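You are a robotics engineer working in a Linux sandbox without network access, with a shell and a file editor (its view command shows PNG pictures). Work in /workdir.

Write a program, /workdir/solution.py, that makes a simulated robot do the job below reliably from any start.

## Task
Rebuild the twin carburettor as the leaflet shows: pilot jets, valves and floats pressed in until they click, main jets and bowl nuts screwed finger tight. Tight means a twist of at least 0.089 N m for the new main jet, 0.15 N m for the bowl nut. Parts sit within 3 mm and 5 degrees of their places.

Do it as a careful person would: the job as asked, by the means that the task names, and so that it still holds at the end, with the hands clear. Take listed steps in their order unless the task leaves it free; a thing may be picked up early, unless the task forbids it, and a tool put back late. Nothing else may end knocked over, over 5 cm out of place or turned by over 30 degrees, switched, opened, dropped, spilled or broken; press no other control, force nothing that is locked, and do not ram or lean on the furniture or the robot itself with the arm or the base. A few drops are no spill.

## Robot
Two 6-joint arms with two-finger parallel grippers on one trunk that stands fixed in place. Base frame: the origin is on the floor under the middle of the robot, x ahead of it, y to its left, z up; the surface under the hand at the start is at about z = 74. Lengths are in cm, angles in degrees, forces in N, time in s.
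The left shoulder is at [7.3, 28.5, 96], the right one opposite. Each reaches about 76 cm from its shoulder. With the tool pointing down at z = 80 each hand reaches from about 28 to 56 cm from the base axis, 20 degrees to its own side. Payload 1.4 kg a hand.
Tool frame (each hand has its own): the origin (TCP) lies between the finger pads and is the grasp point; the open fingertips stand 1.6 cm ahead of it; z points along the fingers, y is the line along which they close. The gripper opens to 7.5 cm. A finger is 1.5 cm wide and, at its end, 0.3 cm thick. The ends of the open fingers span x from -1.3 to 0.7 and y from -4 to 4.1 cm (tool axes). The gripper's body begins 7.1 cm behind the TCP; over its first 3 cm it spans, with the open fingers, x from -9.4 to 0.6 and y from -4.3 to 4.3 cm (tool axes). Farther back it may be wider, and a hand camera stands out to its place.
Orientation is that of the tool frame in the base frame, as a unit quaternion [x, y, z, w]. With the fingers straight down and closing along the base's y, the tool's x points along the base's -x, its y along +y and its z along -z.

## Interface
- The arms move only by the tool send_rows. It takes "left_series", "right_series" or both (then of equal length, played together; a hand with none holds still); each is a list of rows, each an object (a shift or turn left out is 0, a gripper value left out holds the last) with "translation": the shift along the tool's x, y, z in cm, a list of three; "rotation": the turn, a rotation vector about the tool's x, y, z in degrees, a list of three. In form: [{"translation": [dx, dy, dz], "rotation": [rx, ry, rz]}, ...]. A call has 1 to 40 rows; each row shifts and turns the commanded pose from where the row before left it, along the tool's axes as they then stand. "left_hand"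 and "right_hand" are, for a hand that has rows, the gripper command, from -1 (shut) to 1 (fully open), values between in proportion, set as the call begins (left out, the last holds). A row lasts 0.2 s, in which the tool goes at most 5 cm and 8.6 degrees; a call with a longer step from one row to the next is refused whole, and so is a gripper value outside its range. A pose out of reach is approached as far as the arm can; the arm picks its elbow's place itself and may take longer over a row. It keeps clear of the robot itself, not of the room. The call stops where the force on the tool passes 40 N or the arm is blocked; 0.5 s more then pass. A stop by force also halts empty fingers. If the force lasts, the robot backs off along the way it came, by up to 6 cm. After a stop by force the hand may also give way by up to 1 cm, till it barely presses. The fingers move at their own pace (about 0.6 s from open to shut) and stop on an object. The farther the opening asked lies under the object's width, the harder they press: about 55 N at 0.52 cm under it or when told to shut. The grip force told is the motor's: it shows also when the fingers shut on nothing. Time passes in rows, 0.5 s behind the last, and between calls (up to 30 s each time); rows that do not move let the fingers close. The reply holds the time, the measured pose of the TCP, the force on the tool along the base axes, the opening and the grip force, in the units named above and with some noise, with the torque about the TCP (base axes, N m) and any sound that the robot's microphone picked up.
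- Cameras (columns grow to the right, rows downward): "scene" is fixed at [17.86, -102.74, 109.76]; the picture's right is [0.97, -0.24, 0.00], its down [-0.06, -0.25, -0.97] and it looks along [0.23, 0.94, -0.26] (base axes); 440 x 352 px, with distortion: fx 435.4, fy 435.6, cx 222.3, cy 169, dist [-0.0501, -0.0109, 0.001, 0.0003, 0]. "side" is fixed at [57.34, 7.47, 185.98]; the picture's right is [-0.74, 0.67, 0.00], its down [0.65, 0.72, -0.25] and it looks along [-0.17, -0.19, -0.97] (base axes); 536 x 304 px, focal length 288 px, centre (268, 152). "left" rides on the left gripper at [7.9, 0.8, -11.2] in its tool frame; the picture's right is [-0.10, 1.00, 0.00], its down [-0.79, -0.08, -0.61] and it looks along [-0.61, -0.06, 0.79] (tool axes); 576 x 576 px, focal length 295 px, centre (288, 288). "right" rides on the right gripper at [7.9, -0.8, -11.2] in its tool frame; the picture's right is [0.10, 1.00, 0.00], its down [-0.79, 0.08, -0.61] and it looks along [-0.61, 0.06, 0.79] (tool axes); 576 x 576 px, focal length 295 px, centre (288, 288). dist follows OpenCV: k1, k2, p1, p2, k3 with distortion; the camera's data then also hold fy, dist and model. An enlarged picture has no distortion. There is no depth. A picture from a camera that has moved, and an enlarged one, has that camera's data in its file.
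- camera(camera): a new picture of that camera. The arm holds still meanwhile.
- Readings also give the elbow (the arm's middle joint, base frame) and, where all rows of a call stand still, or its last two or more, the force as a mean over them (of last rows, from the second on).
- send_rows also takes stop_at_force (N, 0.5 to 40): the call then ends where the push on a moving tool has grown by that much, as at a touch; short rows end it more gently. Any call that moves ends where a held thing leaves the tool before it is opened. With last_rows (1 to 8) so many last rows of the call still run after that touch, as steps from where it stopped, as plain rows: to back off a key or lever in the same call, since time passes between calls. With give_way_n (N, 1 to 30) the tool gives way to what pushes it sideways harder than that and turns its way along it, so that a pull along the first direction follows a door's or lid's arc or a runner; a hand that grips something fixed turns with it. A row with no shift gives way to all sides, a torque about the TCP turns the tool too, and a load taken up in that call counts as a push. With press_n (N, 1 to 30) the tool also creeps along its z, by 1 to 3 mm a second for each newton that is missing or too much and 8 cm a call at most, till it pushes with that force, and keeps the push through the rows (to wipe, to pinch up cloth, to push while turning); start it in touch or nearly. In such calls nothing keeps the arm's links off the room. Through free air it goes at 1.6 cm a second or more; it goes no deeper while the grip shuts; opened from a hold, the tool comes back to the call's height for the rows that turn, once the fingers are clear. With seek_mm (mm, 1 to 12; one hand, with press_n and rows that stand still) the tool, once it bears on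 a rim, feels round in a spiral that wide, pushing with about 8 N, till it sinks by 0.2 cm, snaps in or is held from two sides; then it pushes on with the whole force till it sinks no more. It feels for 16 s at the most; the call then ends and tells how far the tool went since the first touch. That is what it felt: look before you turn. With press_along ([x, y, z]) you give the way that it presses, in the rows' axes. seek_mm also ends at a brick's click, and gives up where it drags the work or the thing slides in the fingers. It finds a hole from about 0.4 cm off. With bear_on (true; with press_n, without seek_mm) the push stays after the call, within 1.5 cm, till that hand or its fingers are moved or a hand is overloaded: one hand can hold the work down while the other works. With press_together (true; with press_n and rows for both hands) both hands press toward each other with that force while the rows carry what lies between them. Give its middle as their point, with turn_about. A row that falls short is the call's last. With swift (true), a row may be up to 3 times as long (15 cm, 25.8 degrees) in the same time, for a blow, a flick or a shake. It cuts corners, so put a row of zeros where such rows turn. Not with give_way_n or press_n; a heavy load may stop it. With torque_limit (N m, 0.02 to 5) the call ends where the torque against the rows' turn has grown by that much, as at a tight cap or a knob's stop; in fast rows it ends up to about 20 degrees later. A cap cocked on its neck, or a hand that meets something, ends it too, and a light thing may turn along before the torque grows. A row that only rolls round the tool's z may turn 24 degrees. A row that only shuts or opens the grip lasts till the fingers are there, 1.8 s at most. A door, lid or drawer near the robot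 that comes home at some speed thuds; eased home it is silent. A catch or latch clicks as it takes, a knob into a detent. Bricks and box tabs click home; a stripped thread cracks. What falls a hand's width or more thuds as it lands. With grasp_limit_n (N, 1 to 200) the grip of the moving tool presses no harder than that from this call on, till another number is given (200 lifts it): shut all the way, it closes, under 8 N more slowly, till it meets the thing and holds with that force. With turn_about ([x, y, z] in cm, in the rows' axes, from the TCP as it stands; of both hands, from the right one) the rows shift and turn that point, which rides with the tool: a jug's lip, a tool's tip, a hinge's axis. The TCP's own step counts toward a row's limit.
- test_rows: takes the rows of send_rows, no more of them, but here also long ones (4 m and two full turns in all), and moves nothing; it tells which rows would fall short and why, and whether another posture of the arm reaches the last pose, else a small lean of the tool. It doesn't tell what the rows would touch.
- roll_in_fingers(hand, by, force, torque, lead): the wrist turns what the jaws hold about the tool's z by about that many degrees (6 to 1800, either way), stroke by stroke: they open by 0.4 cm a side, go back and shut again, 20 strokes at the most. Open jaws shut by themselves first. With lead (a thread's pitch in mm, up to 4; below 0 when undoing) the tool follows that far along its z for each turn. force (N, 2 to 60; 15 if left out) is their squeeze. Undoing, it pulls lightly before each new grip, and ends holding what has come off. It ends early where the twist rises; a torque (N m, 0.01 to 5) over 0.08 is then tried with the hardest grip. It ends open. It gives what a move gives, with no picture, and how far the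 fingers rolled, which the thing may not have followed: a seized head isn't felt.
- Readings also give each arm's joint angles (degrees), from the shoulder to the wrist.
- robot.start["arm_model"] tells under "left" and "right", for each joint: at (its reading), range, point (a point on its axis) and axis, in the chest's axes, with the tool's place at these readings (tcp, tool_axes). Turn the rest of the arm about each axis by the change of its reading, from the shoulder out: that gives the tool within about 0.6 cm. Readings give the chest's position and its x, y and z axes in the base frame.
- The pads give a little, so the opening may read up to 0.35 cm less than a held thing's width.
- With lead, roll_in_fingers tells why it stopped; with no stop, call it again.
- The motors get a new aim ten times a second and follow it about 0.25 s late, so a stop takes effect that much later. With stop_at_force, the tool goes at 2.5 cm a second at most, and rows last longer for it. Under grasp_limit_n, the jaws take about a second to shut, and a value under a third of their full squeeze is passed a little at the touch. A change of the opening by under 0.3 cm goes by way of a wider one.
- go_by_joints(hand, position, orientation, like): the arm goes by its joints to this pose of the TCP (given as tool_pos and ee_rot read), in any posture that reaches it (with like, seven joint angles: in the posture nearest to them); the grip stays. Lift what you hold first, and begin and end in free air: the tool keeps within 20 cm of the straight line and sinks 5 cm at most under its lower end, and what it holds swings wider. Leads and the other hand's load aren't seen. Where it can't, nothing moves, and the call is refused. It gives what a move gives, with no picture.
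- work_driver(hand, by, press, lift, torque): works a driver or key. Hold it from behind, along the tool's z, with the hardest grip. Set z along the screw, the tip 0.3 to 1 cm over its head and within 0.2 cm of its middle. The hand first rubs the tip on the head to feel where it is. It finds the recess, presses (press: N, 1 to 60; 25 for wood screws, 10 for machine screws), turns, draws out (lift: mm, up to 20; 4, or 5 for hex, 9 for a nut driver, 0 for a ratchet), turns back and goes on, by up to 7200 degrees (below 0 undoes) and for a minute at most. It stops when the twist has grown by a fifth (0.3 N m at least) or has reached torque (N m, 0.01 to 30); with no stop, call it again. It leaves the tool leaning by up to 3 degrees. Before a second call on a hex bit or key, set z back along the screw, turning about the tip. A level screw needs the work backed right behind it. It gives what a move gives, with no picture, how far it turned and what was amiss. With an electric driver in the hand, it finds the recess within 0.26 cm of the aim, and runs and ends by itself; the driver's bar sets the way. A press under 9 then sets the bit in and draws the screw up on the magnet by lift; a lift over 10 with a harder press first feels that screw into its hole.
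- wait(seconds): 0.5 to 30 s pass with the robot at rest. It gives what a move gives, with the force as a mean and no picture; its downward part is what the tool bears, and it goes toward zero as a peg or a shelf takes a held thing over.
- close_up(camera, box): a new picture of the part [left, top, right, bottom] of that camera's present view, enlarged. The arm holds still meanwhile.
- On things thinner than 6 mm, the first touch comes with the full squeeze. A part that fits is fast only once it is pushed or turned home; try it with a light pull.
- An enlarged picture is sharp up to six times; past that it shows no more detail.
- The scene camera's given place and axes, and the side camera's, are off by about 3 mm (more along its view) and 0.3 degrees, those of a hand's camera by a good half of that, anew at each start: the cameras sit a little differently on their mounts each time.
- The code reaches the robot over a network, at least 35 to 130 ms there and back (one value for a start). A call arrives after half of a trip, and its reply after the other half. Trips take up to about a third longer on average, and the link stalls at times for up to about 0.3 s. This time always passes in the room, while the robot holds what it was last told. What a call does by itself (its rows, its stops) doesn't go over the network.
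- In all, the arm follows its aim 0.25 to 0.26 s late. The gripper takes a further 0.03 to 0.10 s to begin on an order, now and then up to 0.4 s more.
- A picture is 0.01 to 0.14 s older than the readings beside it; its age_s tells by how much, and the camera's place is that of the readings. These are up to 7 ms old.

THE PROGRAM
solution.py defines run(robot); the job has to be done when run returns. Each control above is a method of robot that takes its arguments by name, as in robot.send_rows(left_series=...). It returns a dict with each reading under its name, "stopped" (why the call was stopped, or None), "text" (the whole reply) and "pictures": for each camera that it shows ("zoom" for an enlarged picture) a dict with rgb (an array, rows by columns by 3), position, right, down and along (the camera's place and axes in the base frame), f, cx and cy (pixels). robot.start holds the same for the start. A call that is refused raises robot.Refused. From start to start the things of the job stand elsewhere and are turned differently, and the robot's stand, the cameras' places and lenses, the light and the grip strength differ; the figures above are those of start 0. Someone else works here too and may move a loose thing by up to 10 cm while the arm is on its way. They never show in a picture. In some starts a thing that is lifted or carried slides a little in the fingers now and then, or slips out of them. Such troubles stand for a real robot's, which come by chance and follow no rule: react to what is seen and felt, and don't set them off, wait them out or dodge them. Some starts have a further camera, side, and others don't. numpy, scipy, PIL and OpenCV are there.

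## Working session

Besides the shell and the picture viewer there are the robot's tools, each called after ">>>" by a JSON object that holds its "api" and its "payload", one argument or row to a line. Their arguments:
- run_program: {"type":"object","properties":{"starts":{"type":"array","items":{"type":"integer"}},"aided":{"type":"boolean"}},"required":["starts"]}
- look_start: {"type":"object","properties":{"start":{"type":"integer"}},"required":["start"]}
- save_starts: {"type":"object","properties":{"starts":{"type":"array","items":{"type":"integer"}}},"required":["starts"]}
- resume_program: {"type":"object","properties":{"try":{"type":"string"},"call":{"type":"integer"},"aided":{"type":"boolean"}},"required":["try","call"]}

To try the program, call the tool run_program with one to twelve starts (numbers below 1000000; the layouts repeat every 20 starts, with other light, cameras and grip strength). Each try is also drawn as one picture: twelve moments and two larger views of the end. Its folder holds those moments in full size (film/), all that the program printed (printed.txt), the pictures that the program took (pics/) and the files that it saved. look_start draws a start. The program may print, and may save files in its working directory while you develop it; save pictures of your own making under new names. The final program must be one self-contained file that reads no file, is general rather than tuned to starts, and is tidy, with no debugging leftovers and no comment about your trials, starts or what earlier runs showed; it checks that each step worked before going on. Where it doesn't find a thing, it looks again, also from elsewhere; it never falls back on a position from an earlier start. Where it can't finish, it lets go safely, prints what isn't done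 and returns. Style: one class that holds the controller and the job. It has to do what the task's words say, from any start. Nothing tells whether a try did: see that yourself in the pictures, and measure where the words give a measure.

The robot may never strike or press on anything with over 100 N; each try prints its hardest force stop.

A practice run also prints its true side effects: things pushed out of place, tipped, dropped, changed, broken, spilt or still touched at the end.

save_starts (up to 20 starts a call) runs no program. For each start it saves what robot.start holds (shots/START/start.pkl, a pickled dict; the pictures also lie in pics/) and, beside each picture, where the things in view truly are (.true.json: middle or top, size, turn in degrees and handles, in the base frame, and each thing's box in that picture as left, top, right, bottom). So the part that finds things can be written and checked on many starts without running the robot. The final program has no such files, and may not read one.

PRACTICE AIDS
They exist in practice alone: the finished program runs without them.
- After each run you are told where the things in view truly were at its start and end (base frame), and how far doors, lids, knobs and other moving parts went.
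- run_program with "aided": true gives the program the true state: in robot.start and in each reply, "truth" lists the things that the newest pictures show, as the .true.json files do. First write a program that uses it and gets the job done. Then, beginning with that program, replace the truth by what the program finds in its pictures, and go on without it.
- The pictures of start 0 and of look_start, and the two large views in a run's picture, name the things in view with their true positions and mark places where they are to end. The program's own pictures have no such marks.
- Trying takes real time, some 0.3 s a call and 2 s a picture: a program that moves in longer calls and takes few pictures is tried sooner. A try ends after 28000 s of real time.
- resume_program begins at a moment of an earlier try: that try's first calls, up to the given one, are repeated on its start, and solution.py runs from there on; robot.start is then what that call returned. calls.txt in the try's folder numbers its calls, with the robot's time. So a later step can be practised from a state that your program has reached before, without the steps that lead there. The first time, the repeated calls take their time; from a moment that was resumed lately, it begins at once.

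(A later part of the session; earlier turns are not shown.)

```bash
cd /workdir && cat dev/build.py dev/debug.py dev/x_lib.py dev/x1.py dev/x_survey.py dev/off.py dev/mont.py
```

```text
import sys,glob,re
parts=[re.sub(r'^from [a-z]_\w+ import \*\n','',open(f).read(),flags=re.M) for f in sorted(glob.glob('src/*.py'))]
s=''
for p in parts:
    p=p.strip('\n')+'\n';s+=('' if not s else '\n' if p.startswith('    ') else '\n\n')+p
if len(sys.argv)>1:
    s="import os\nfor k in('OMP','OPENBLAS'): os.environ[k+'_NUM_THREADS']='1'\n"+s+'\n\n'+open('dev/debug.py').read()+''.join('\n\n'+open(f).read() for f in sys.argv[1:] if f!='-')
open('solution.py','w').write(s);compile(s,'solution.py','exec');print(len(s.splitlines()),'lines')
import pickle,time,sys,resource
cv2.setNumThreads(1)
np.set_printoptions(precision=2,suppress=True,linewidth=200)
def log(*a):
    if 'runs' in os.getcwd():
        with open('log.txt','a') as f: print(*a,file=f)
    else: print(*a)
def pack(v): return {**{k:x for k,x in vars(v).items() if k not in('rgb','cache','screens')},'jpg':cv2.imencode('.jpg',v.rgb[...,::-1],[cv2.IMWRITE_JPEG_QUALITY,96,cv2.IMWRITE_JPEG_SAMPLING_FACTOR,cv2.IMWRITE_JPEG_SAMPLING_FACTOR_444])[1]}
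class Spy:
    def __init__(s,r): s.r=r;s.start=r.start;s.Refused=r.Refused;s.n=0;s.truth={};s.now=[];s.take(r.start)
    def take(s,o):
        if o.get('truth'): s.now=o['truth']
        for t in o.get('truth') or []: s.truth[t['name'],tuple(np.round(t['centre']))]=t
    def __getattr__(s,name):
        def f(**k):
            o=getattr(s.r,name)(**k);s.n+=1;s.take(o)
            extra=[l for l in o['text'].split('\n') if not l.startswith(('left','right','chest','clock','taken'))]
            if (extra and name not in('close_up','camera')) or o.get('stopped'): log('   #',s.n,name,o.get('stopped'),extra)
            return o
        return f
NAMES={'emulsion tube':TUBE,'new pilot jet':PILOT,'float valve':VALVE,'new main jet':MAIN,'carburettor float':FLOAT,'bowl gasket':GASKET,'carburettor bowl':BOWL,'bowl nut':NUT,'twin carburettor':CARB}
def from_truth(truth):
    T=[Record(kind=STAND,pose=np.eye(4),chamber=None)]
    for t in truth:
        k=NAMES.get(t['name'])
        if k:
            T.append(Record(kind=k,pose=shift(*t['centre'][:2],t['foot_top_z'][0])@turn('z',t['yaw'])@shift(0,-k.middle[1]),chamber=None))
            if k is GASKET and t['centre'][2]<78: T.append(Record(kind=TRAY,pose=T[-1].pose@shift(-5,-5.8,-1.8),chamber=None))
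    return T
def overlay(v,items,size=400,crop=1.0):
    P=[outline(s,p,v,v.screens,most=500).pixels for s,p in items];A=np.vstack(P+[np.zeros((0,2))])
    lo,w=np.zeros(2),v.rgb.shape[1]
    if crop and len(A)>3: w=min(w,max(np.ptp(A,axis=0))*1.3*crop);lo=np.clip((A.min(0)+A.max(0))/2-w/2,0,v.rgb.shape[1]-w)
    k=size/w;im=cv2.warpAffine(v.rgb,np.array([[k,0,-k*lo[0]],[0,k,-k*lo[1]]]),(size,size),flags=cv2.INTER_CUBIC)
    for pts,c in zip(P,[(255,0,0),(0,255,0),(0,128,255)]*9):
        for p in (pts-lo)*k: cv2.circle(im,(int(round(p[0]*8)),int(round(p[1]*8))),4,c,-1,cv2.LINE_AA,3)
    return np.ascontiguousarray(im[::-1,::-1])
class Dev(Rebuilder):
    def trace(s,*a): log('%d t%.0f'%(s.robot.n,s.reading['clock']),*[round(x,2) if isinstance(x,float) else x for x in a])
    def show(s,tag,v,shape,before,f):
        c=shift(*shape.points.mean(0));s.trace(tag,(f.pose@c-before@c)[:3,3],offset(before,f.pose)[3:],'share %.2f len %.1f'%(f.share,f.length))
        os.makedirs('v',exist_ok=True);n='v/%04d_%s'%(s.robot.n,tag);cv2.imwrite(n+'.jpg',overlay(v,[(shape,f.pose)])[...,::-1]);pickle.dump((pack(v),before,f.pose),open(n+'.p','wb'))
    def save(s,name):
        K={id(k):n for n,k in globals().items() if isinstance(k,Record)}
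        pickle.dump(dict(arms={h:{**vars(a),'held':[t is a.held for t in s.things]} for h,a in s.arms.items()},things=[{**vars(t),'kind':K[id(t.kind)]} for t in s.things]),open('state_%s.p'%name,'wb'));s.trace('SAVED',name)
    def restore(s,f):
        d=pickle.load(open(f,'rb'));s.things=[Record(**{**t,'kind':globals()[t['kind']]}) for t in d['things']];s.carb=[t for t in s.things if t.kind is CARB][0]
        for h,a in d['arms'].items(): s.arms[h]=Record(**{**a,'held':s.things[a['held'].index(True)] if any(a['held']) else None})
        s.note(s.reading)
class X(Dev):
    def fetch(s,kind,ch):
        t=time.process_time();opts=[(s.plan(p,ch),p) for p in s.things if p.kind is kind and p.chamber is None];carry,part=min(opts,key=lambda o:o[0].cost)
        s.trace('=====',kind.name,ch,[round(o[0].cost,1) for o in opts],carry.hand,'room',carry.take.room,carry.leave.room,'q',np.degrees(backward(carry.hand,carry.take.tool)).round(),np.degrees(backward(carry.hand,carry.leave.tool)).round(),'cpu',time.process_time()-t)
        arm=s.use(carry.hand);s.pick(part,carry)
        s.travel(arm,raised(carry.leave.tool,carry.end.lift));s.locate_held(arm);s.locate_carb(arm,ch,11 if kind.size<6 and kind is not NUT else 30)
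        return arm,part
    def rel(s,arm,kind,ch,tag=''):
        seat=s.seat_of(kind,ch);d=(arm.tool@arm.held.grip-seat)[:3,3];s.trace(tag,'rel',d,'tilt',angle((arm.tool@arm.held.grip)[:3,2],seat[:3,2]),'F',arm.force,'T',s.reading[arm.hand+'_ft_torque'],'op',arm.opening);return d
    def where(s,kind):
        s.trace('truth',[(t['centre'],t['foot_top_z'],t['yaw'],t['tilt']) for t in s.robot.now if NAMES.get(t['name']) is kind])
    def insert(s,kind,ch,push=1.0,n=4):
        arm,part=s.fetch(kind,ch)
        s.trace('settle',s.settle(arm,s.tool_for(arm,raised(s.seat_of(kind,ch),kind.entry+.3))));s.locate_carb(arm,ch,11 if kind.size<6 and kind is not NUT else 30)
        s.trace('settle',s.settle(arm,s.tool_for(arm,raised(s.seat_of(kind,ch),kind.entry+.3))));s.rel(arm,kind,ch,'hover');s.save(kind.name[-4:]+str(ch))
        s.send(arm,[s.tool_for(arm,s.seat_of(kind,ch))],pace=.25,rest=2);s.rel(arm,kind,ch,'down')
        for i in range(n): s.send(arm,[raised(arm.tool,-push/n)],pace=.25,rest=3);s.rel(arm,kind,ch,'push')
        return arm,part
    def leave(s,arm,part,ch):
        try: s.locate_held(arm)
        except Setback: pass
        s.rel(arm,part.kind,ch,'seen');part.pose=arm.tool@part.grip;part.chamber=ch;T=arm.tool
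        s.send(arm,[raised(arm.tool,.5)],pace=.5);s.rel(arm,part.kind,ch,'eased')
        s.set_fingers(arm,part.kind.holds[0][2]+.3);arm.held=None;s.send(arm,[raised(T,3.5)],pace=.6,rest=1)
        s.locate_carb(arm,ch,11 if part.kind.size<6 and part.kind is not NUT else 30);s.locate(arm,part,.4);s.trace('SEATED',offset(s.seat_of(part.kind,ch),part.pose));s.where(part.kind)
def run(robot):
    r=Spy(robot);b=X(r);V=b.survey();b.things=from_truth(r.truth.values());b.carb=C=[t for t in b.things if t.kind is CARB][0]
    F=[fit(CHAMBER_PAIR,sweep(CHAMBER_PAIR,[C.pose],v,1.5,.1,v.screens)[0][1],[v],[.5]*3+[.2]*3,[.3,.2,.1,.05]).pose for v in V if outline(CHAMBER_PAIR,C.pose,v,v.screens).length>120]
    dz=np.median([f[2,3] for f in F])-BENCH;del V
    for a in b.arms.values(): a.trim[8]-=dz
    b.note(b.reading);b.save('survey')
    for kind,push in((TUBE,.4),(PILOT,1.6),(VALVE,1.6)):
        for ch in(0,1):
            arm,part=b.insert(kind,ch,push);b.leave(arm,part,ch)
    b.save('valves')
def run(robot):
    r=Spy(robot);b=Rebuilder(r);t=time.time()
    V=b.survey()
    log('gap',b.gap,time.time()-t,time.process_time(),resource.getrusage(0).ru_maxrss//1000)
    for a in b.arms.values(): log(a.trim,a.mount[:3,3]-a.given_mount[:3,3])
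    pickle.dump(dict(views=[pack(v) for v in V],arms={h:vars(a) for h,a in b.arms.items()},truth=list(r.truth.values())),open('survey.p','wb'))
import os,sys,glob
for k in('OMP','OPENBLAS'): os.environ[k+'_NUM_THREADS']='1'
import re
_s=''
for _f in sorted(glob.glob('/workdir/src/*.py')): _s+=re.sub(r'^from [a-z]_\w+ import \*\n','',open(_f).read(),flags=re.M)+'\n'
_s+=open('/workdir/dev/debug.py').read();open('/tmp/all_%d.py'%os.getpid(),'w').write(_s);exec(compile(_s,'/tmp/all_%d.py'%os.getpid(),'exec'))
def unpack(d):
    v=Record(**d);v.rgb=np.ascontiguousarray(cv2.imdecode(v.jpg,1)[...,::-1]);v.cache={};v.screens=[(hand_shape(round(v.opening,1)),v.tool,.05)];return v
def survey(s):
    d=pickle.load(open(sorted(glob.glob(f'/workdir/runs/*_start{s}/survey.p'))[-1],'rb'));d['views']=[unpack(v) for v in d['views']];return Record(**d)
def draw(v,items,size=576,crop=False):
    P=[outline(s,p,v,[*v.screens,*[(a,b,-.03) for a,b in items if b is not p]],most=700).pixels for s,p in items];A=np.vstack(P+[np.zeros((0,2))])
    lo,w=np.zeros(2),v.rgb.shape[1]
    if crop and len(A)>3: w=max(np.ptp(A,axis=0))*1.25*crop;lo=(A.min(0)+A.max(0))/2-w/2
    k=size/w;im=cv2.warpAffine(v.rgb,np.array([[k,0,-k*lo[0]],[0,k,-k*lo[1]]]),(size,size),flags=cv2.INTER_CUBIC)
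    for pts,c in zip(P,[(255,0,0),(0,255,0),(0,128,255),(255,0,255),(0,255,255)]*9):
        for p in (pts-lo)*k: cv2.circle(im,(int(round(p[0]*8)),int(round(p[1]*8))),5,c,-1,cv2.LINE_AA,3)
    return np.ascontiguousarray(im[::-1,::-1])
def label(im,t): cv2.putText(im,str(t),(3,14),0,.45,(0,0,0),3);cv2.putText(im,str(t),(3,14),0,.45,(255,255,0),1);return im
def sheet(ims,cols,out='/workdir/pics/m.jpg'):
    ims=list(ims);ims+=[ims[0]*0]*(-len(ims)%cols)
    cv2.imwrite(out,np.vstack([np.hstack(ims[i:i+cols]) for i in range(0,len(ims),cols)])[...,::-1],[cv2.IMWRITE_JPEG_QUALITY,90])
import sys
from PIL import Image, ImageDraw
def mont(out,files,cols,size,rot=0):
    ims=[Image.open(f).convert('RGB').rotate(rot) for f in files]
    w=size;h=int(size*ims[0].height/ims[0].width)
    rows=(len(ims)+cols-1)//cols
    M=Image.new('RGB',(cols*w,rows*h))
    for i,im in enumerate(ims):
        im=im.resize((w,h),Image.LANCZOS); ImageDraw.Draw(im).text((3,3),files[i].split('/')[-1][:-4],fill=(255,255,0))
        M.paste(im,(i%cols*w,i//cols*h))
    M.save(out,quality=90)
if __name__=='__main__':
    mont(sys.argv[1],sys.argv[5:],int(sys.argv[2]),int(sys.argv[3]),int(sys.argv[4]))
```

View /workdir/start0/pics/000_scene.png

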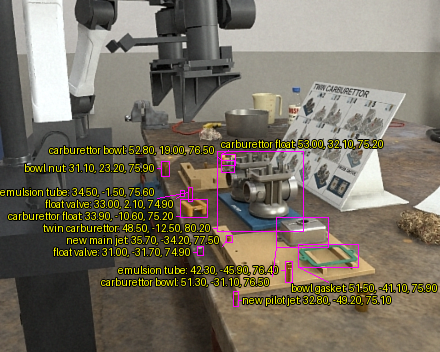

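View /workdir/start0/pics/000_left.png

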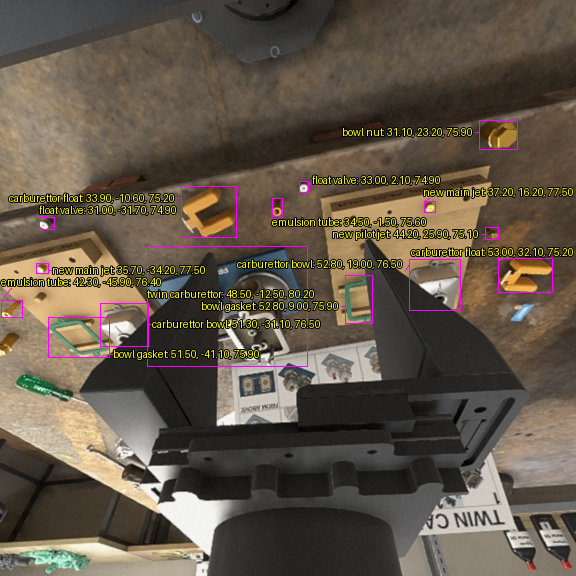

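```bash
cd /workdir && cat runs/011_start0/log.txt | cut -c1-190 | head -150; ls runs/011_start0 runs/011_start0/film; ls pics; du -sh runs; df -h . | tail -1
```

```text
52 t99 SAVED survey
52 t99 ===== emulsion tube 0 [np.float64(5.5), np.float64(5.5)] right room 1.5 0.13 q [ 44.  50. -10.  50.  -0.   4.] [ 23.  49. -32.  73.  -0. 107.] cpu 0.43
54 t108 locate [0.83 0.05 0.03] [-0.    0.04  0.  ] share 0.63 len 21.5
58 t112 locate [-0.01  0.01 -0.  ] [0.11 0.03 0.  ] share 0.64 len 21.7
59 t112 pick [ 0.01 -0.03  0.03]
60 t114 shut 1.01 31.5
63 t123 held [-0.    0.08  0.02] [ 0.79 -0.37  0.  ] share 0.66 len 14.9
64 t123 carb [0.01 0.15 0.06] [ 0.18  0.08 -0.32] share 0.72 len 154.4
69 t128 settle [-0.01  0.09  0.11]
70 t128 carb [-0.02 -0.02 -0.01] [0.05 0.   0.06] share 0.70 len 151.6
75 t132 settle [-0.08  0.03 -0.12]
75 t132 hover rel [ 0.08 -0.03  2.77] tilt 0.12 F [ 0.5 -0.9 -0.7] T [0.02, 0.0, -0.01] op 0.99
75 t132 SAVED tube0
76 t136 down rel [0.1  0.02 0.1 ] tilt 0.36 F [0.82 0.28 1.16] T [-0.03, -0.02, 0.01] op 0.99
77 t138 push rel [0.1  0.02 0.1 ] tilt 0.36 F [ 1.44 -0.24  2.51] T [-0.03, 0.01, 0.05] op 0.99
78 t139 push rel [0.1  0.02 0.09] tilt 0.36 F [-0.4  -0.03  1.33] T [-0.03, 0.03, 0.02] op 0.99
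79 t140 push rel [0.1  0.02 0.09] tilt 0.36 F [0.4  0.06 1.23] T [0.01, 0.02, 0.0] op 0.99
80 t142 push rel [0.1  0.02 0.08] tilt 0.36 F [-0.89 -0.66  2.01] T [0.0, -0.02, -0.06] op 0.99
81 t142 held [0.01 0.03 0.05] [ 0.49  0.15 -0.  ] share 0.51 len 14.9
81 t142 seen rel [0.13 0.07 0.13] tilt 0.87 F [-0.89 -0.66  2.01] T [0.0, -0.02, -0.06] op 0.99
82 t143 eased rel [0.11 0.04 0.17] tilt 0.78 F [-1.5  0.2 -0.6] T [0.01, -0.04, 0.02] op 0.99
85 t146 carb [0.01 0.02 0.02] [ 0.03  0.02 -0.04] share 0.71 len 150.4
86 t146 locate [-0.12  0.04  0.02] [-0.22  0.08  0.  ] share 0.69 len 17.3
86 t146 SEATED [-0.11  0.01  0.15  0.63  0.27 -0.13]
86 t146 truth [([47.9, -7.0, 85.7], [84.1, 87.3], -84.0, 0), ([42.3, -45.9, 76.4], [74.8, 78.0], -88.0, 0)]
86 t146 ===== emulsion tube 1 [np.float64(4.6)] right room 1.5 0.13 q [-29.  43.   1.  46.  -0.  59.] [  21.   40.  -18.   67.    0. -104.] cpu 0.14
88 t151 locate [0.75 0.14 0.14] [ 0.14 -0.03 -0.  ] share 0.66 len 21.8
93 t155 locate [-0.03 -0.08  0.02] [ 0.1  -0.06  0.  ] share 0.66 len 21.7
96 t158 pick [ 0.01 -0.04  0.07]
97 t159 shut 1.01 31.0
101 t171 held [-0.01  0.07  0.12] [-1.4   1.04  0.  ] share 0.61 len 14.5
102 t171 carb [ 0.15 -0.01 -0.02] [-0.11 -0.24  0.07] share 0.71 len 160.8
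107 t176 settle [-0.06 -0.01  0.13]
108 t176 carb [ 0.02 -0.02  0.  ] [-0.03 -0.06 -0.02] share 0.70 len 160.8
108 t176 settle [-0.04 -0.02  0.14]
108 t176 hover rel [0.04 0.03 2.51] tilt 0.18 F [0.4 0.7 0. ] T [-0.02, 0.01, 0.03] op 1.01
108 t176 SAVED tube1
109 t179 down rel [-0.05 -0.11  0.34] tilt 0.07 F [-1.   -0.22 -0.04] T [0.0, 0.02, 0.01] op 1.01
110 t181 push rel [-0.04 -0.08  0.31] tilt 0.05 F [-0.21  0.01  0.13] T [-0.01, 0.0, 0.01] op 1.01
111 t182 push rel [-0.05 -0.11  0.17] tilt 0.07 F [-0.13  0.16  0.33] T [-0.01, 0.03, 0.0] op 1.01
112 t184 push rel [-0.04 -0.11  0.11] tilt 0.07 F [-0.41 -0.15  0.22] T [0.0, 0.01, -0.03] op 1.01
113 t185 push rel [-0.03 -0.11  0.08] tilt 0.07 F [-0.57  0.16  1.21] T [0.03, 0.0, -0.03] op 1.01
114 t185 held [ 0.05 -0.11  0.12] [1.69 1.74 0.  ] share 0.47 len 15.4
114 t185 seen rel [ 0.01 -0.3   0.21] tilt 2.5 F [-0.57  0.16  1.21] T [0.03, 0.0, -0.03] op 1.01
115 t186 eased rel [ 0.05 -0.38  0.29] tilt 2.67 F [1.4 0.5 0.1] T [-0.01, 0.03, 0.01] op 1.01
118 t189 carb [-0.03  0.04  0.04] [-0.04 -0.04  0.09] share 0.68 len 158.4
119 t189 locate [0.12 0.1  0.05] [-0.51 -0.04  0.  ] share 0.64 len 17.3
119 t189 SEATED [   0.2     0.12    0.26    2.73   -1.02 -150.37]
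119 t189 truth [([47.9, -7.0, 85.7], [84.1, 87.3], -84.0, 0), ([49.1, -18.0, 85.7], [84.1, 87.3], 124.0, 0)]
119 t189 ===== pilot jet 0 [np.float64(8.1), np.float64(4.5)] right room 1.43 0.14 q [-44.  29.  30.  31.  -0.  90.] [  35.   45.  -23.   68.   -0. -106.] cpu 0.35
122 t202 locate [0.72 0.08 0.09] [-0.37  0.22 -0.  ] share 0.65 len 11.3
126 t205 locate [ 0.04  0.09 -0.01] [-0.1   0.08  0.  ] share 0.66 len 11.7
128 t207 pick [0.   0.01 0.03]
129 t209 shut 0.7 41.2
133 t224 held [-0.06  0.05  0.13] [ 0.    0.12 -0.  ] share 0.56 len 6.6
134 t224 carb [ 0.01  0.04 -0.02] [ 0.05  0.03 -0.11] share 0.73 len 150.0
138 t228 settle [-0.   -0.03  0.  ]
139 t228 carb [ 0.04 -0.03  0.02] [-0.02  0.05 -0.01] share 0.72 len 146.8
144 t232 settle [-0.04  0.01  0.13]
144 t232 hover rel [ 0.05 -0.01  1.46] tilt 0.22 F [-1.9 -0.5 -0.9] T [0.01, -0.03, 0.04] op 0.7
144 t232 SAVED  jet0
145 t234 down rel [0.12 0.08 1.2 ] tilt 0.52 F [0.26 0.1  5.14] T [-0.01, 0.06, -0.05] op 0.7
146 t236 push rel [0.16 0.09 1.18] tilt 0.84 F [0.05 0.14 6.32] T [-0.05, 0.07, 0.02] op 0.7
147 t238 push rel [0.23 0.1  1.18] tilt 0.91 F [-0.88 -0.07  6.77] T [-0.03, 0.05, 0.03] op 0.7
148 t240 push rel [0.34 0.03 1.15] tilt 1.33 F [-0.43  0.06  7.48] T [-0.05, 0.02, 0.06] op 0.7
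149 t241 push rel [0.45 0.08 1.12] tilt 1.93 F [-0.77 -0.2   8.55] T [-0.02, 0.03, 0.03] op 0.7
150 t241 held [-0.01  0.   -0.02] [0.31 0.18 0.  ] share 0.46 len 7.0
150 t241 seen rel [0.43 0.08 1.1 ] tilt 1.58 F [-0.77 -0.2   8.55] T [-0.02, 0.03, 0.03] op 0.7
151 t242 eased rel [0.52 0.17 0.78] tilt 1.48 F [-1.7 -1.   5. ] T [0.02, -0.01, -0.03] op 0.7
154 t246 carb [-0.03 -0.03 -0.03] [-0.05  0.05 -0.08] share 0.72 len 145.2
155 t246 locate [ 0.01 -0.27  0.02] [ 0.03 -0.14  0.  ] share 0.15 len 11.5
155 t246 SEATED [ -0.03   0.44   1.1    0.81  -1.98 149.88]
155 t246 truth [([44.2, 25.9, 75.1], [74.0, 76.2], 86.0, 0), ([47.5, -5.7, 84.4], [83.9, 84.9], 162.0, 90)]
155 t246 ===== pilot jet 1 [np.float64(13.4)] left room 1.28 0.01 q [  6.  43.   8.  46. -39. 103.] [-48.  65. -54.  39.  -4.   5.] cpu 0.14
159 t262 locate [0.8  0.52 0.06] [ 0.06 -0.03  0.  ] share 0.62 len 14.1
163 t266 locate [-0.03  0.01 -0.06] [ 0.04  0.06 -0.  ] share 0.57 len 14.5
164 t267 pick [-0.01 -0.05  0.03]
165 t268 shut 0.7 40.3
168 t276 held [-0.02  0.05  0.08] [-0.65  0.58  0.  ] share 0.51 len 9.8
169 t276 carb [-0.06  0.17  0.16] [ 0.11 -0.14  0.26] share 0.66 len 141.2
174 t281 settle [-0.1  -0.   -0.32]
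175 t281 carb [-0.15 -0.19  0.03] [ 0.14 -0.05 -0.2 ] share 0.70 len 136.4
178 t283 settle [-0.02 -0.03 -0.09]
178 t283 hover rel [0.03 0.03 1.68] tilt 0.07 F [-1.5  0.6  0. ] T [-0.03, -0.02, 0.0] op 0.7
178 t283 SAVED  jet1
179 t286 down rel [0.05 0.02 1.07] tilt 0.44 F [0.26 1.22 5.46] T [0.03, 0.03, 0.03] op 0.7
180 t288 push rel [0.05 0.07 1.05] tilt 0.4 F [-2.02  2.87  2.36] T [0.0, 0.05, -0.01] op 0.7
181 t289 push rel [0.06 0.07 1.03] tilt 0.64 F [-0.53  1.84  4.16] T [0.01, 0.04, -0.02] op 0.7
182 t291 push rel [0.07 0.07 0.98] tilt 0.74 F [-1.15  2.76  5.6 ] T [0.05, 0.0, -0.01] op 0.7
   # 183 send_rows None ['heard: snap']
183 t292 push rel [-0.03  0.13  0.02] tilt 0.34 F [-1.24  1.38  2.78] T [-0.02, 0.01, -0.02] op 0.7
184 t292 held [ 0.19  0.18 -0.09] [-0.66  0.92 -0.  ] share 0.20 len 11.3
184 t292 seen rel [-0.03  0.13  0.02] tilt 0.34 F [-1.24  1.38  2.78] T [-0.02, 0.01, -0.02] op 0.7
185 t294 eased rel [-0.03  0.13  0.05] tilt 0.34 F [-1.3  1.4  1.7] T [-0.03, -0.04, -0.02] op 0.7
188 t297 carb [ 0.05  0.1  -0.07] [-0.07  0.07  0.11] share 0.64 len 139.2
189 t297 locate [ 0.06 -0.16  0.07] [0.24 0.06 0.  ] share 0.66 len 8.6
189 t297 SEATED [   0.04    0.03    0.09    0.23    0.16 -150.19]
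189 t297 truth [([47.2, -18.1, 85.3], [84.2, 86.4], 126.0, 0), ([47.5, -5.7, 84.4], [83.9, 84.9], 161.0, 90)]
189 t297 ===== float valve 0 [np.float64(6.7), np.float64(6.7)] right room 0.87 0.07 q [48. 45.  1. 39. -9. 64.] [ 27.  61. -53.  75.  -8.  50.] cpu 0.66
192 t311 locate [ 0.78  0.03 -0.03] [ 0.02 -0.14 -0.  ] share 0.70 len 16.6
197 t316 locate [-0.1   0.05 -0.  ] [-0.01  0.   -0.  ] share 0.71 len 16.7
199 t318 pick [-0.01 -0.01  0.06]
200 t319 shut 0.86 38.9
203 t325 held [ 0.05 -0.03  0.12] [-0.2  -0.02  0.  ] share 0.75 len 11.1
204 t325 carb [-0.05 -0.12 -0.1 ] [-0.11  0.23 -0.  ] share 0.68 len 139.2
209 t330 settle [-0.13  0.09 -0.16]
210 t330 carb [ 0.03 -0.06 -0.03] [-0.01  0.02 -0.05] share 0.70 len 140.2
212 t332 settle [ 0.02 -0.04 -0.1 ]
212 t332 hover rel [-0.02  0.03  1.18] tilt 0.13 F [-1.9 -0.8 -0.5] T [0.01, 0.04, -0.03] op 0.86
212 t332 SAVED alve0
213 t334 down rel [0.   0.02 0.64] tilt 0.32 F [0.84 0.36 2.24] T [-0.05, -0.01, -0.01] op 0.86
214 t336 push rel [-0.    0.04  0.55] tilt 0.6 F [-0.67 -0.22  3.26] T [0.03, -0.03, 0.01] op 0.86
215 t337 push rel [0.01 0.01 0.51] tilt 0.71 F [0.64 0.02 4.68] T [-0.03, 0.01, 0.02] op 0.86
216 t339 push rel [0.02 0.02 0.44] tilt 0.71 F [-0.76 -0.59  5.  ] T [-0.01, 0.03, -0.03] op 0.86
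217 t340 push rel [0.02 0.04 0.4 ] tilt 1.01 F [-0.03 -0.17  6.94] T [0.01, 0.0, 0.02] op 0.86
218 t340 held [ 0.01  0.01 -0.  ] [ 0.78 -0.39  0.  ] share 0.61 len 11.3
218 t340 seen rel [0.05 0.05 0.4 ] tilt 1.85 F [-0.03 -0.17  6.94] T [0.01, 0.0, 0.02] op 0.86
219 t342 eased rel [0.05 0.04 0.38] tilt 1.68 F [-4.  -3.4  3.2] T [-0.02, -0.02, -0.03] op 0.86
222 t345 carb [-0.02  0.05 -0.  ] [-0.06  0.03 -0.02] share 0.67 len 154.0
223 t345 locate [-0.05 -0.03  0.11] [-0.42  0.05  0.  ] share 0.71 len 11.6
223 t345 SEATED [-0.01 -0.    0.5   1.5  -0.45 60.38]
223 t345 truth [([49.6, -6.8, 85.4], [84.5, 86.2], -23.0, 1), ([31.0, -31.7, 74.9], [74.0, 75.7], -65.0, 0)]
223 t345 ===== float valve 1 [np.float64(9.2)] right room 0.87 -0.04 q [ -1.  17.  49.  20.   9. -71.] [ 16.  50. -31.  62.   3. -20.] cpu 0.36
225 t351 locate [ 0.79 -0.02  0.05] [-0.07  0.13 -0.  ] share 0.70 len 16.6
230 t356 locate [-0.02 -0.02  0.04] [ 0.02  0.03 -0.  ] share 0.72 len 16.7
232 t357 pick [-0.03  0.01 -0.06]
233 t359 shut 0.85 39.5
236 t366 held [0.05 0.03 0.02] [ 0.82 -1.01 -0.  ] share 0.72 len 10.7
237 t366 carb [ 0.1  -0.19  0.03] [-0.02 -0.15 -0.05] share 0.76 len 158.9
241 t370 settle [-0.02 -0.03  0.  ]
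242 t370 carb [-0.02  0.02  0.  ] [-0.04  0.05  0.06] share 0.73 len 163.2
242 t370 settle [-0.03 -0.   -0.  ]
242 t370 hover rel [0.03 0.   1.08] tilt 0.17 F [-0.6 -0.3 -0.9] T [-0.01, 0.01, 0.01] op 0.85
242 t370 SAVED alve1
243 t372 down rel [-0.01 -0.    0.59] tilt 0.08 F [0.58 0.25 2.  ] T [0.0, -0.01, -0.02] op 0.85
244 t374 push rel [-0.03  0.03  0.55] tilt 0.15 F [0.03 0.15 3.73] T [-0.05, 0.01, 0.01] op 0.85
245 t376 push rel [-0.03  0.03  0.48] tilt 0.26 F [0.02 0.26 4.8 ] T [0.0, -0.03, 0.01] op 0.85
246 t378 push rel [-0.03  0.03  0.46] tilt 0.26 F [-0.48  0.18  5.64] T [0.02, 0.02, 0.02] op 0.85
247 t379 push rel [-0.02  0.03  0.3 ] tilt 0.26 F [-0.18  0.28  7.51] T [-0.02, 0.01, 0.01] op 0.85
248 t379 held [-0.01 -0.    0.01] [-0.27  0.4   0.  ] share 0.64 len 10.6
248 t379 seen rel [-0.03  0.04  0.32] tilt 0.56 F [-0.18  0.28  7.51] T [-0.02, 0.01, 0.01] op 0.85
249 t380 eased rel [-0.03  0.04  0.34] tilt 0.56 F [-1.7  0.1  3.7] T [0.01, 0.03, 0.02] op 0.85
252 t384 carb [ 0.04 -0.03  0.02] [ 0.03 -0.04 -0.06] share 0.72 len 169.0
253 t384 locate [ 0.04 -0.03  0.09] [0.07 0.02 0.  ] share 0.71 len 11.3
253 t384 SEATED [ -0.01   0.01   0.41   0.09   0.57 -15.47]
253 t384 truth [([49.6, -6.8, 85.4], [84.5, 86.2], -23.0, 1), ([50.7, -17.8, 85.3], [84.5, 86.2], -99.0, 0)]
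253 t384 SAVED valves
runs/011_start0:
calls.txt
film
film.png
log.txt
pics
printed.txt
solution.py
state_ jet0.p
state_ jet1.p
state_alve0.p
state_alve1.p
state_survey.p
state_tube0.p
state_tube1.p
state_valves.p
v

runs/011_start0/film:
00_0s.png
01_18s.png
02_45s.png
03_64s.png
04_86s.png
05_114s.png
06_137s.png
07_179s.png
08_219s.png
09_262s.png
10_328s.png
11_384s.png
leaf.png
m.jpg
m.png
m2.jpg
805M	runs
/dev/vda        252G  2.2G   79G   3% /
```

View /workdir/pics/leaf.png

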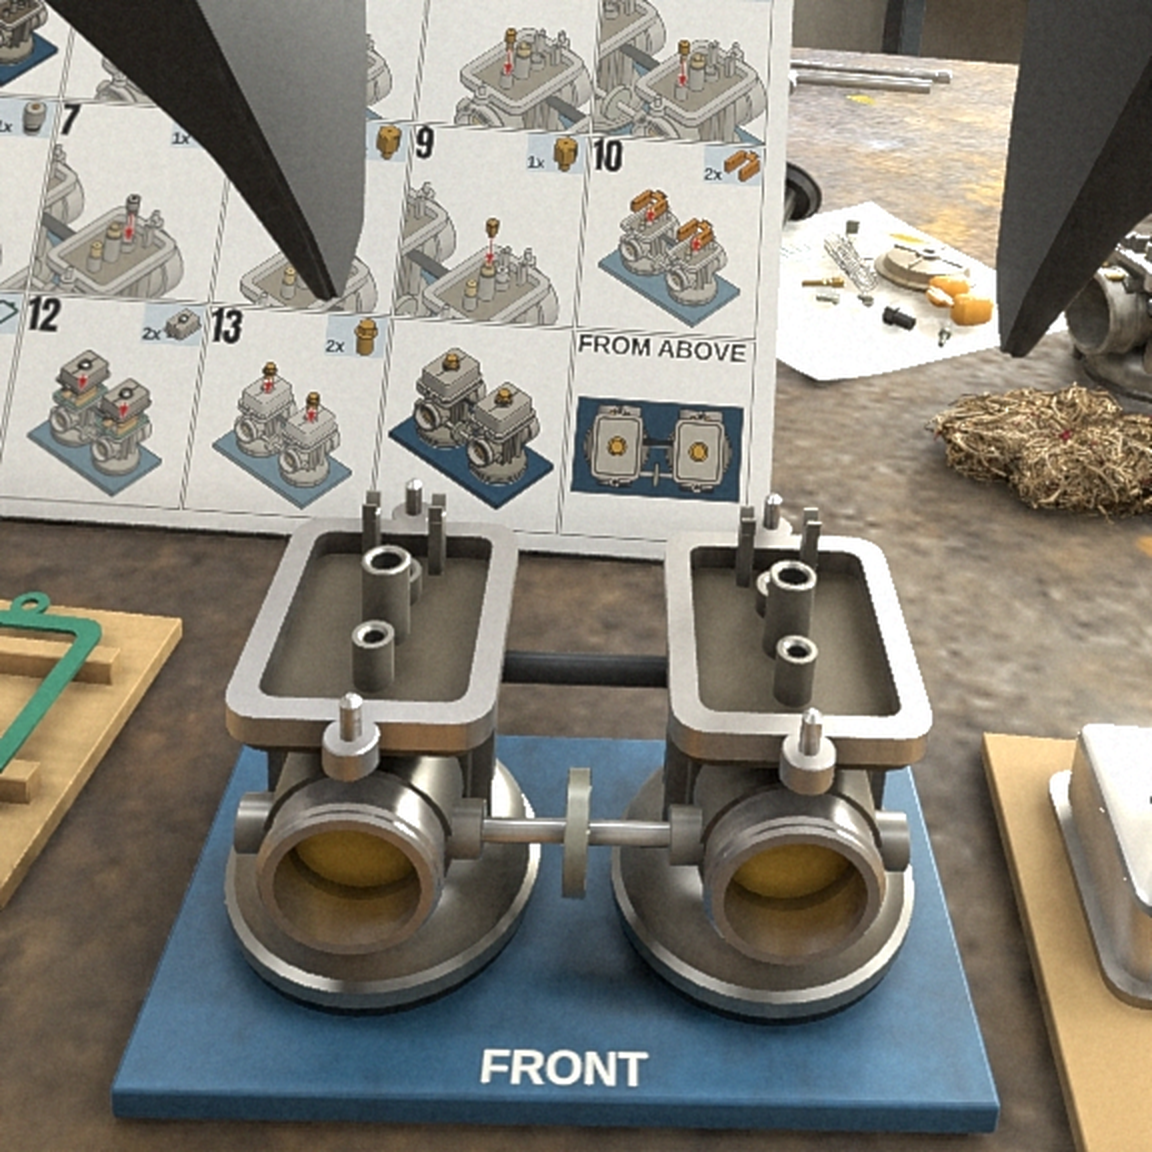

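```bash
cd /workdir && python dev/build.py dev/x_survey.py
```

```text
1101 lines
```

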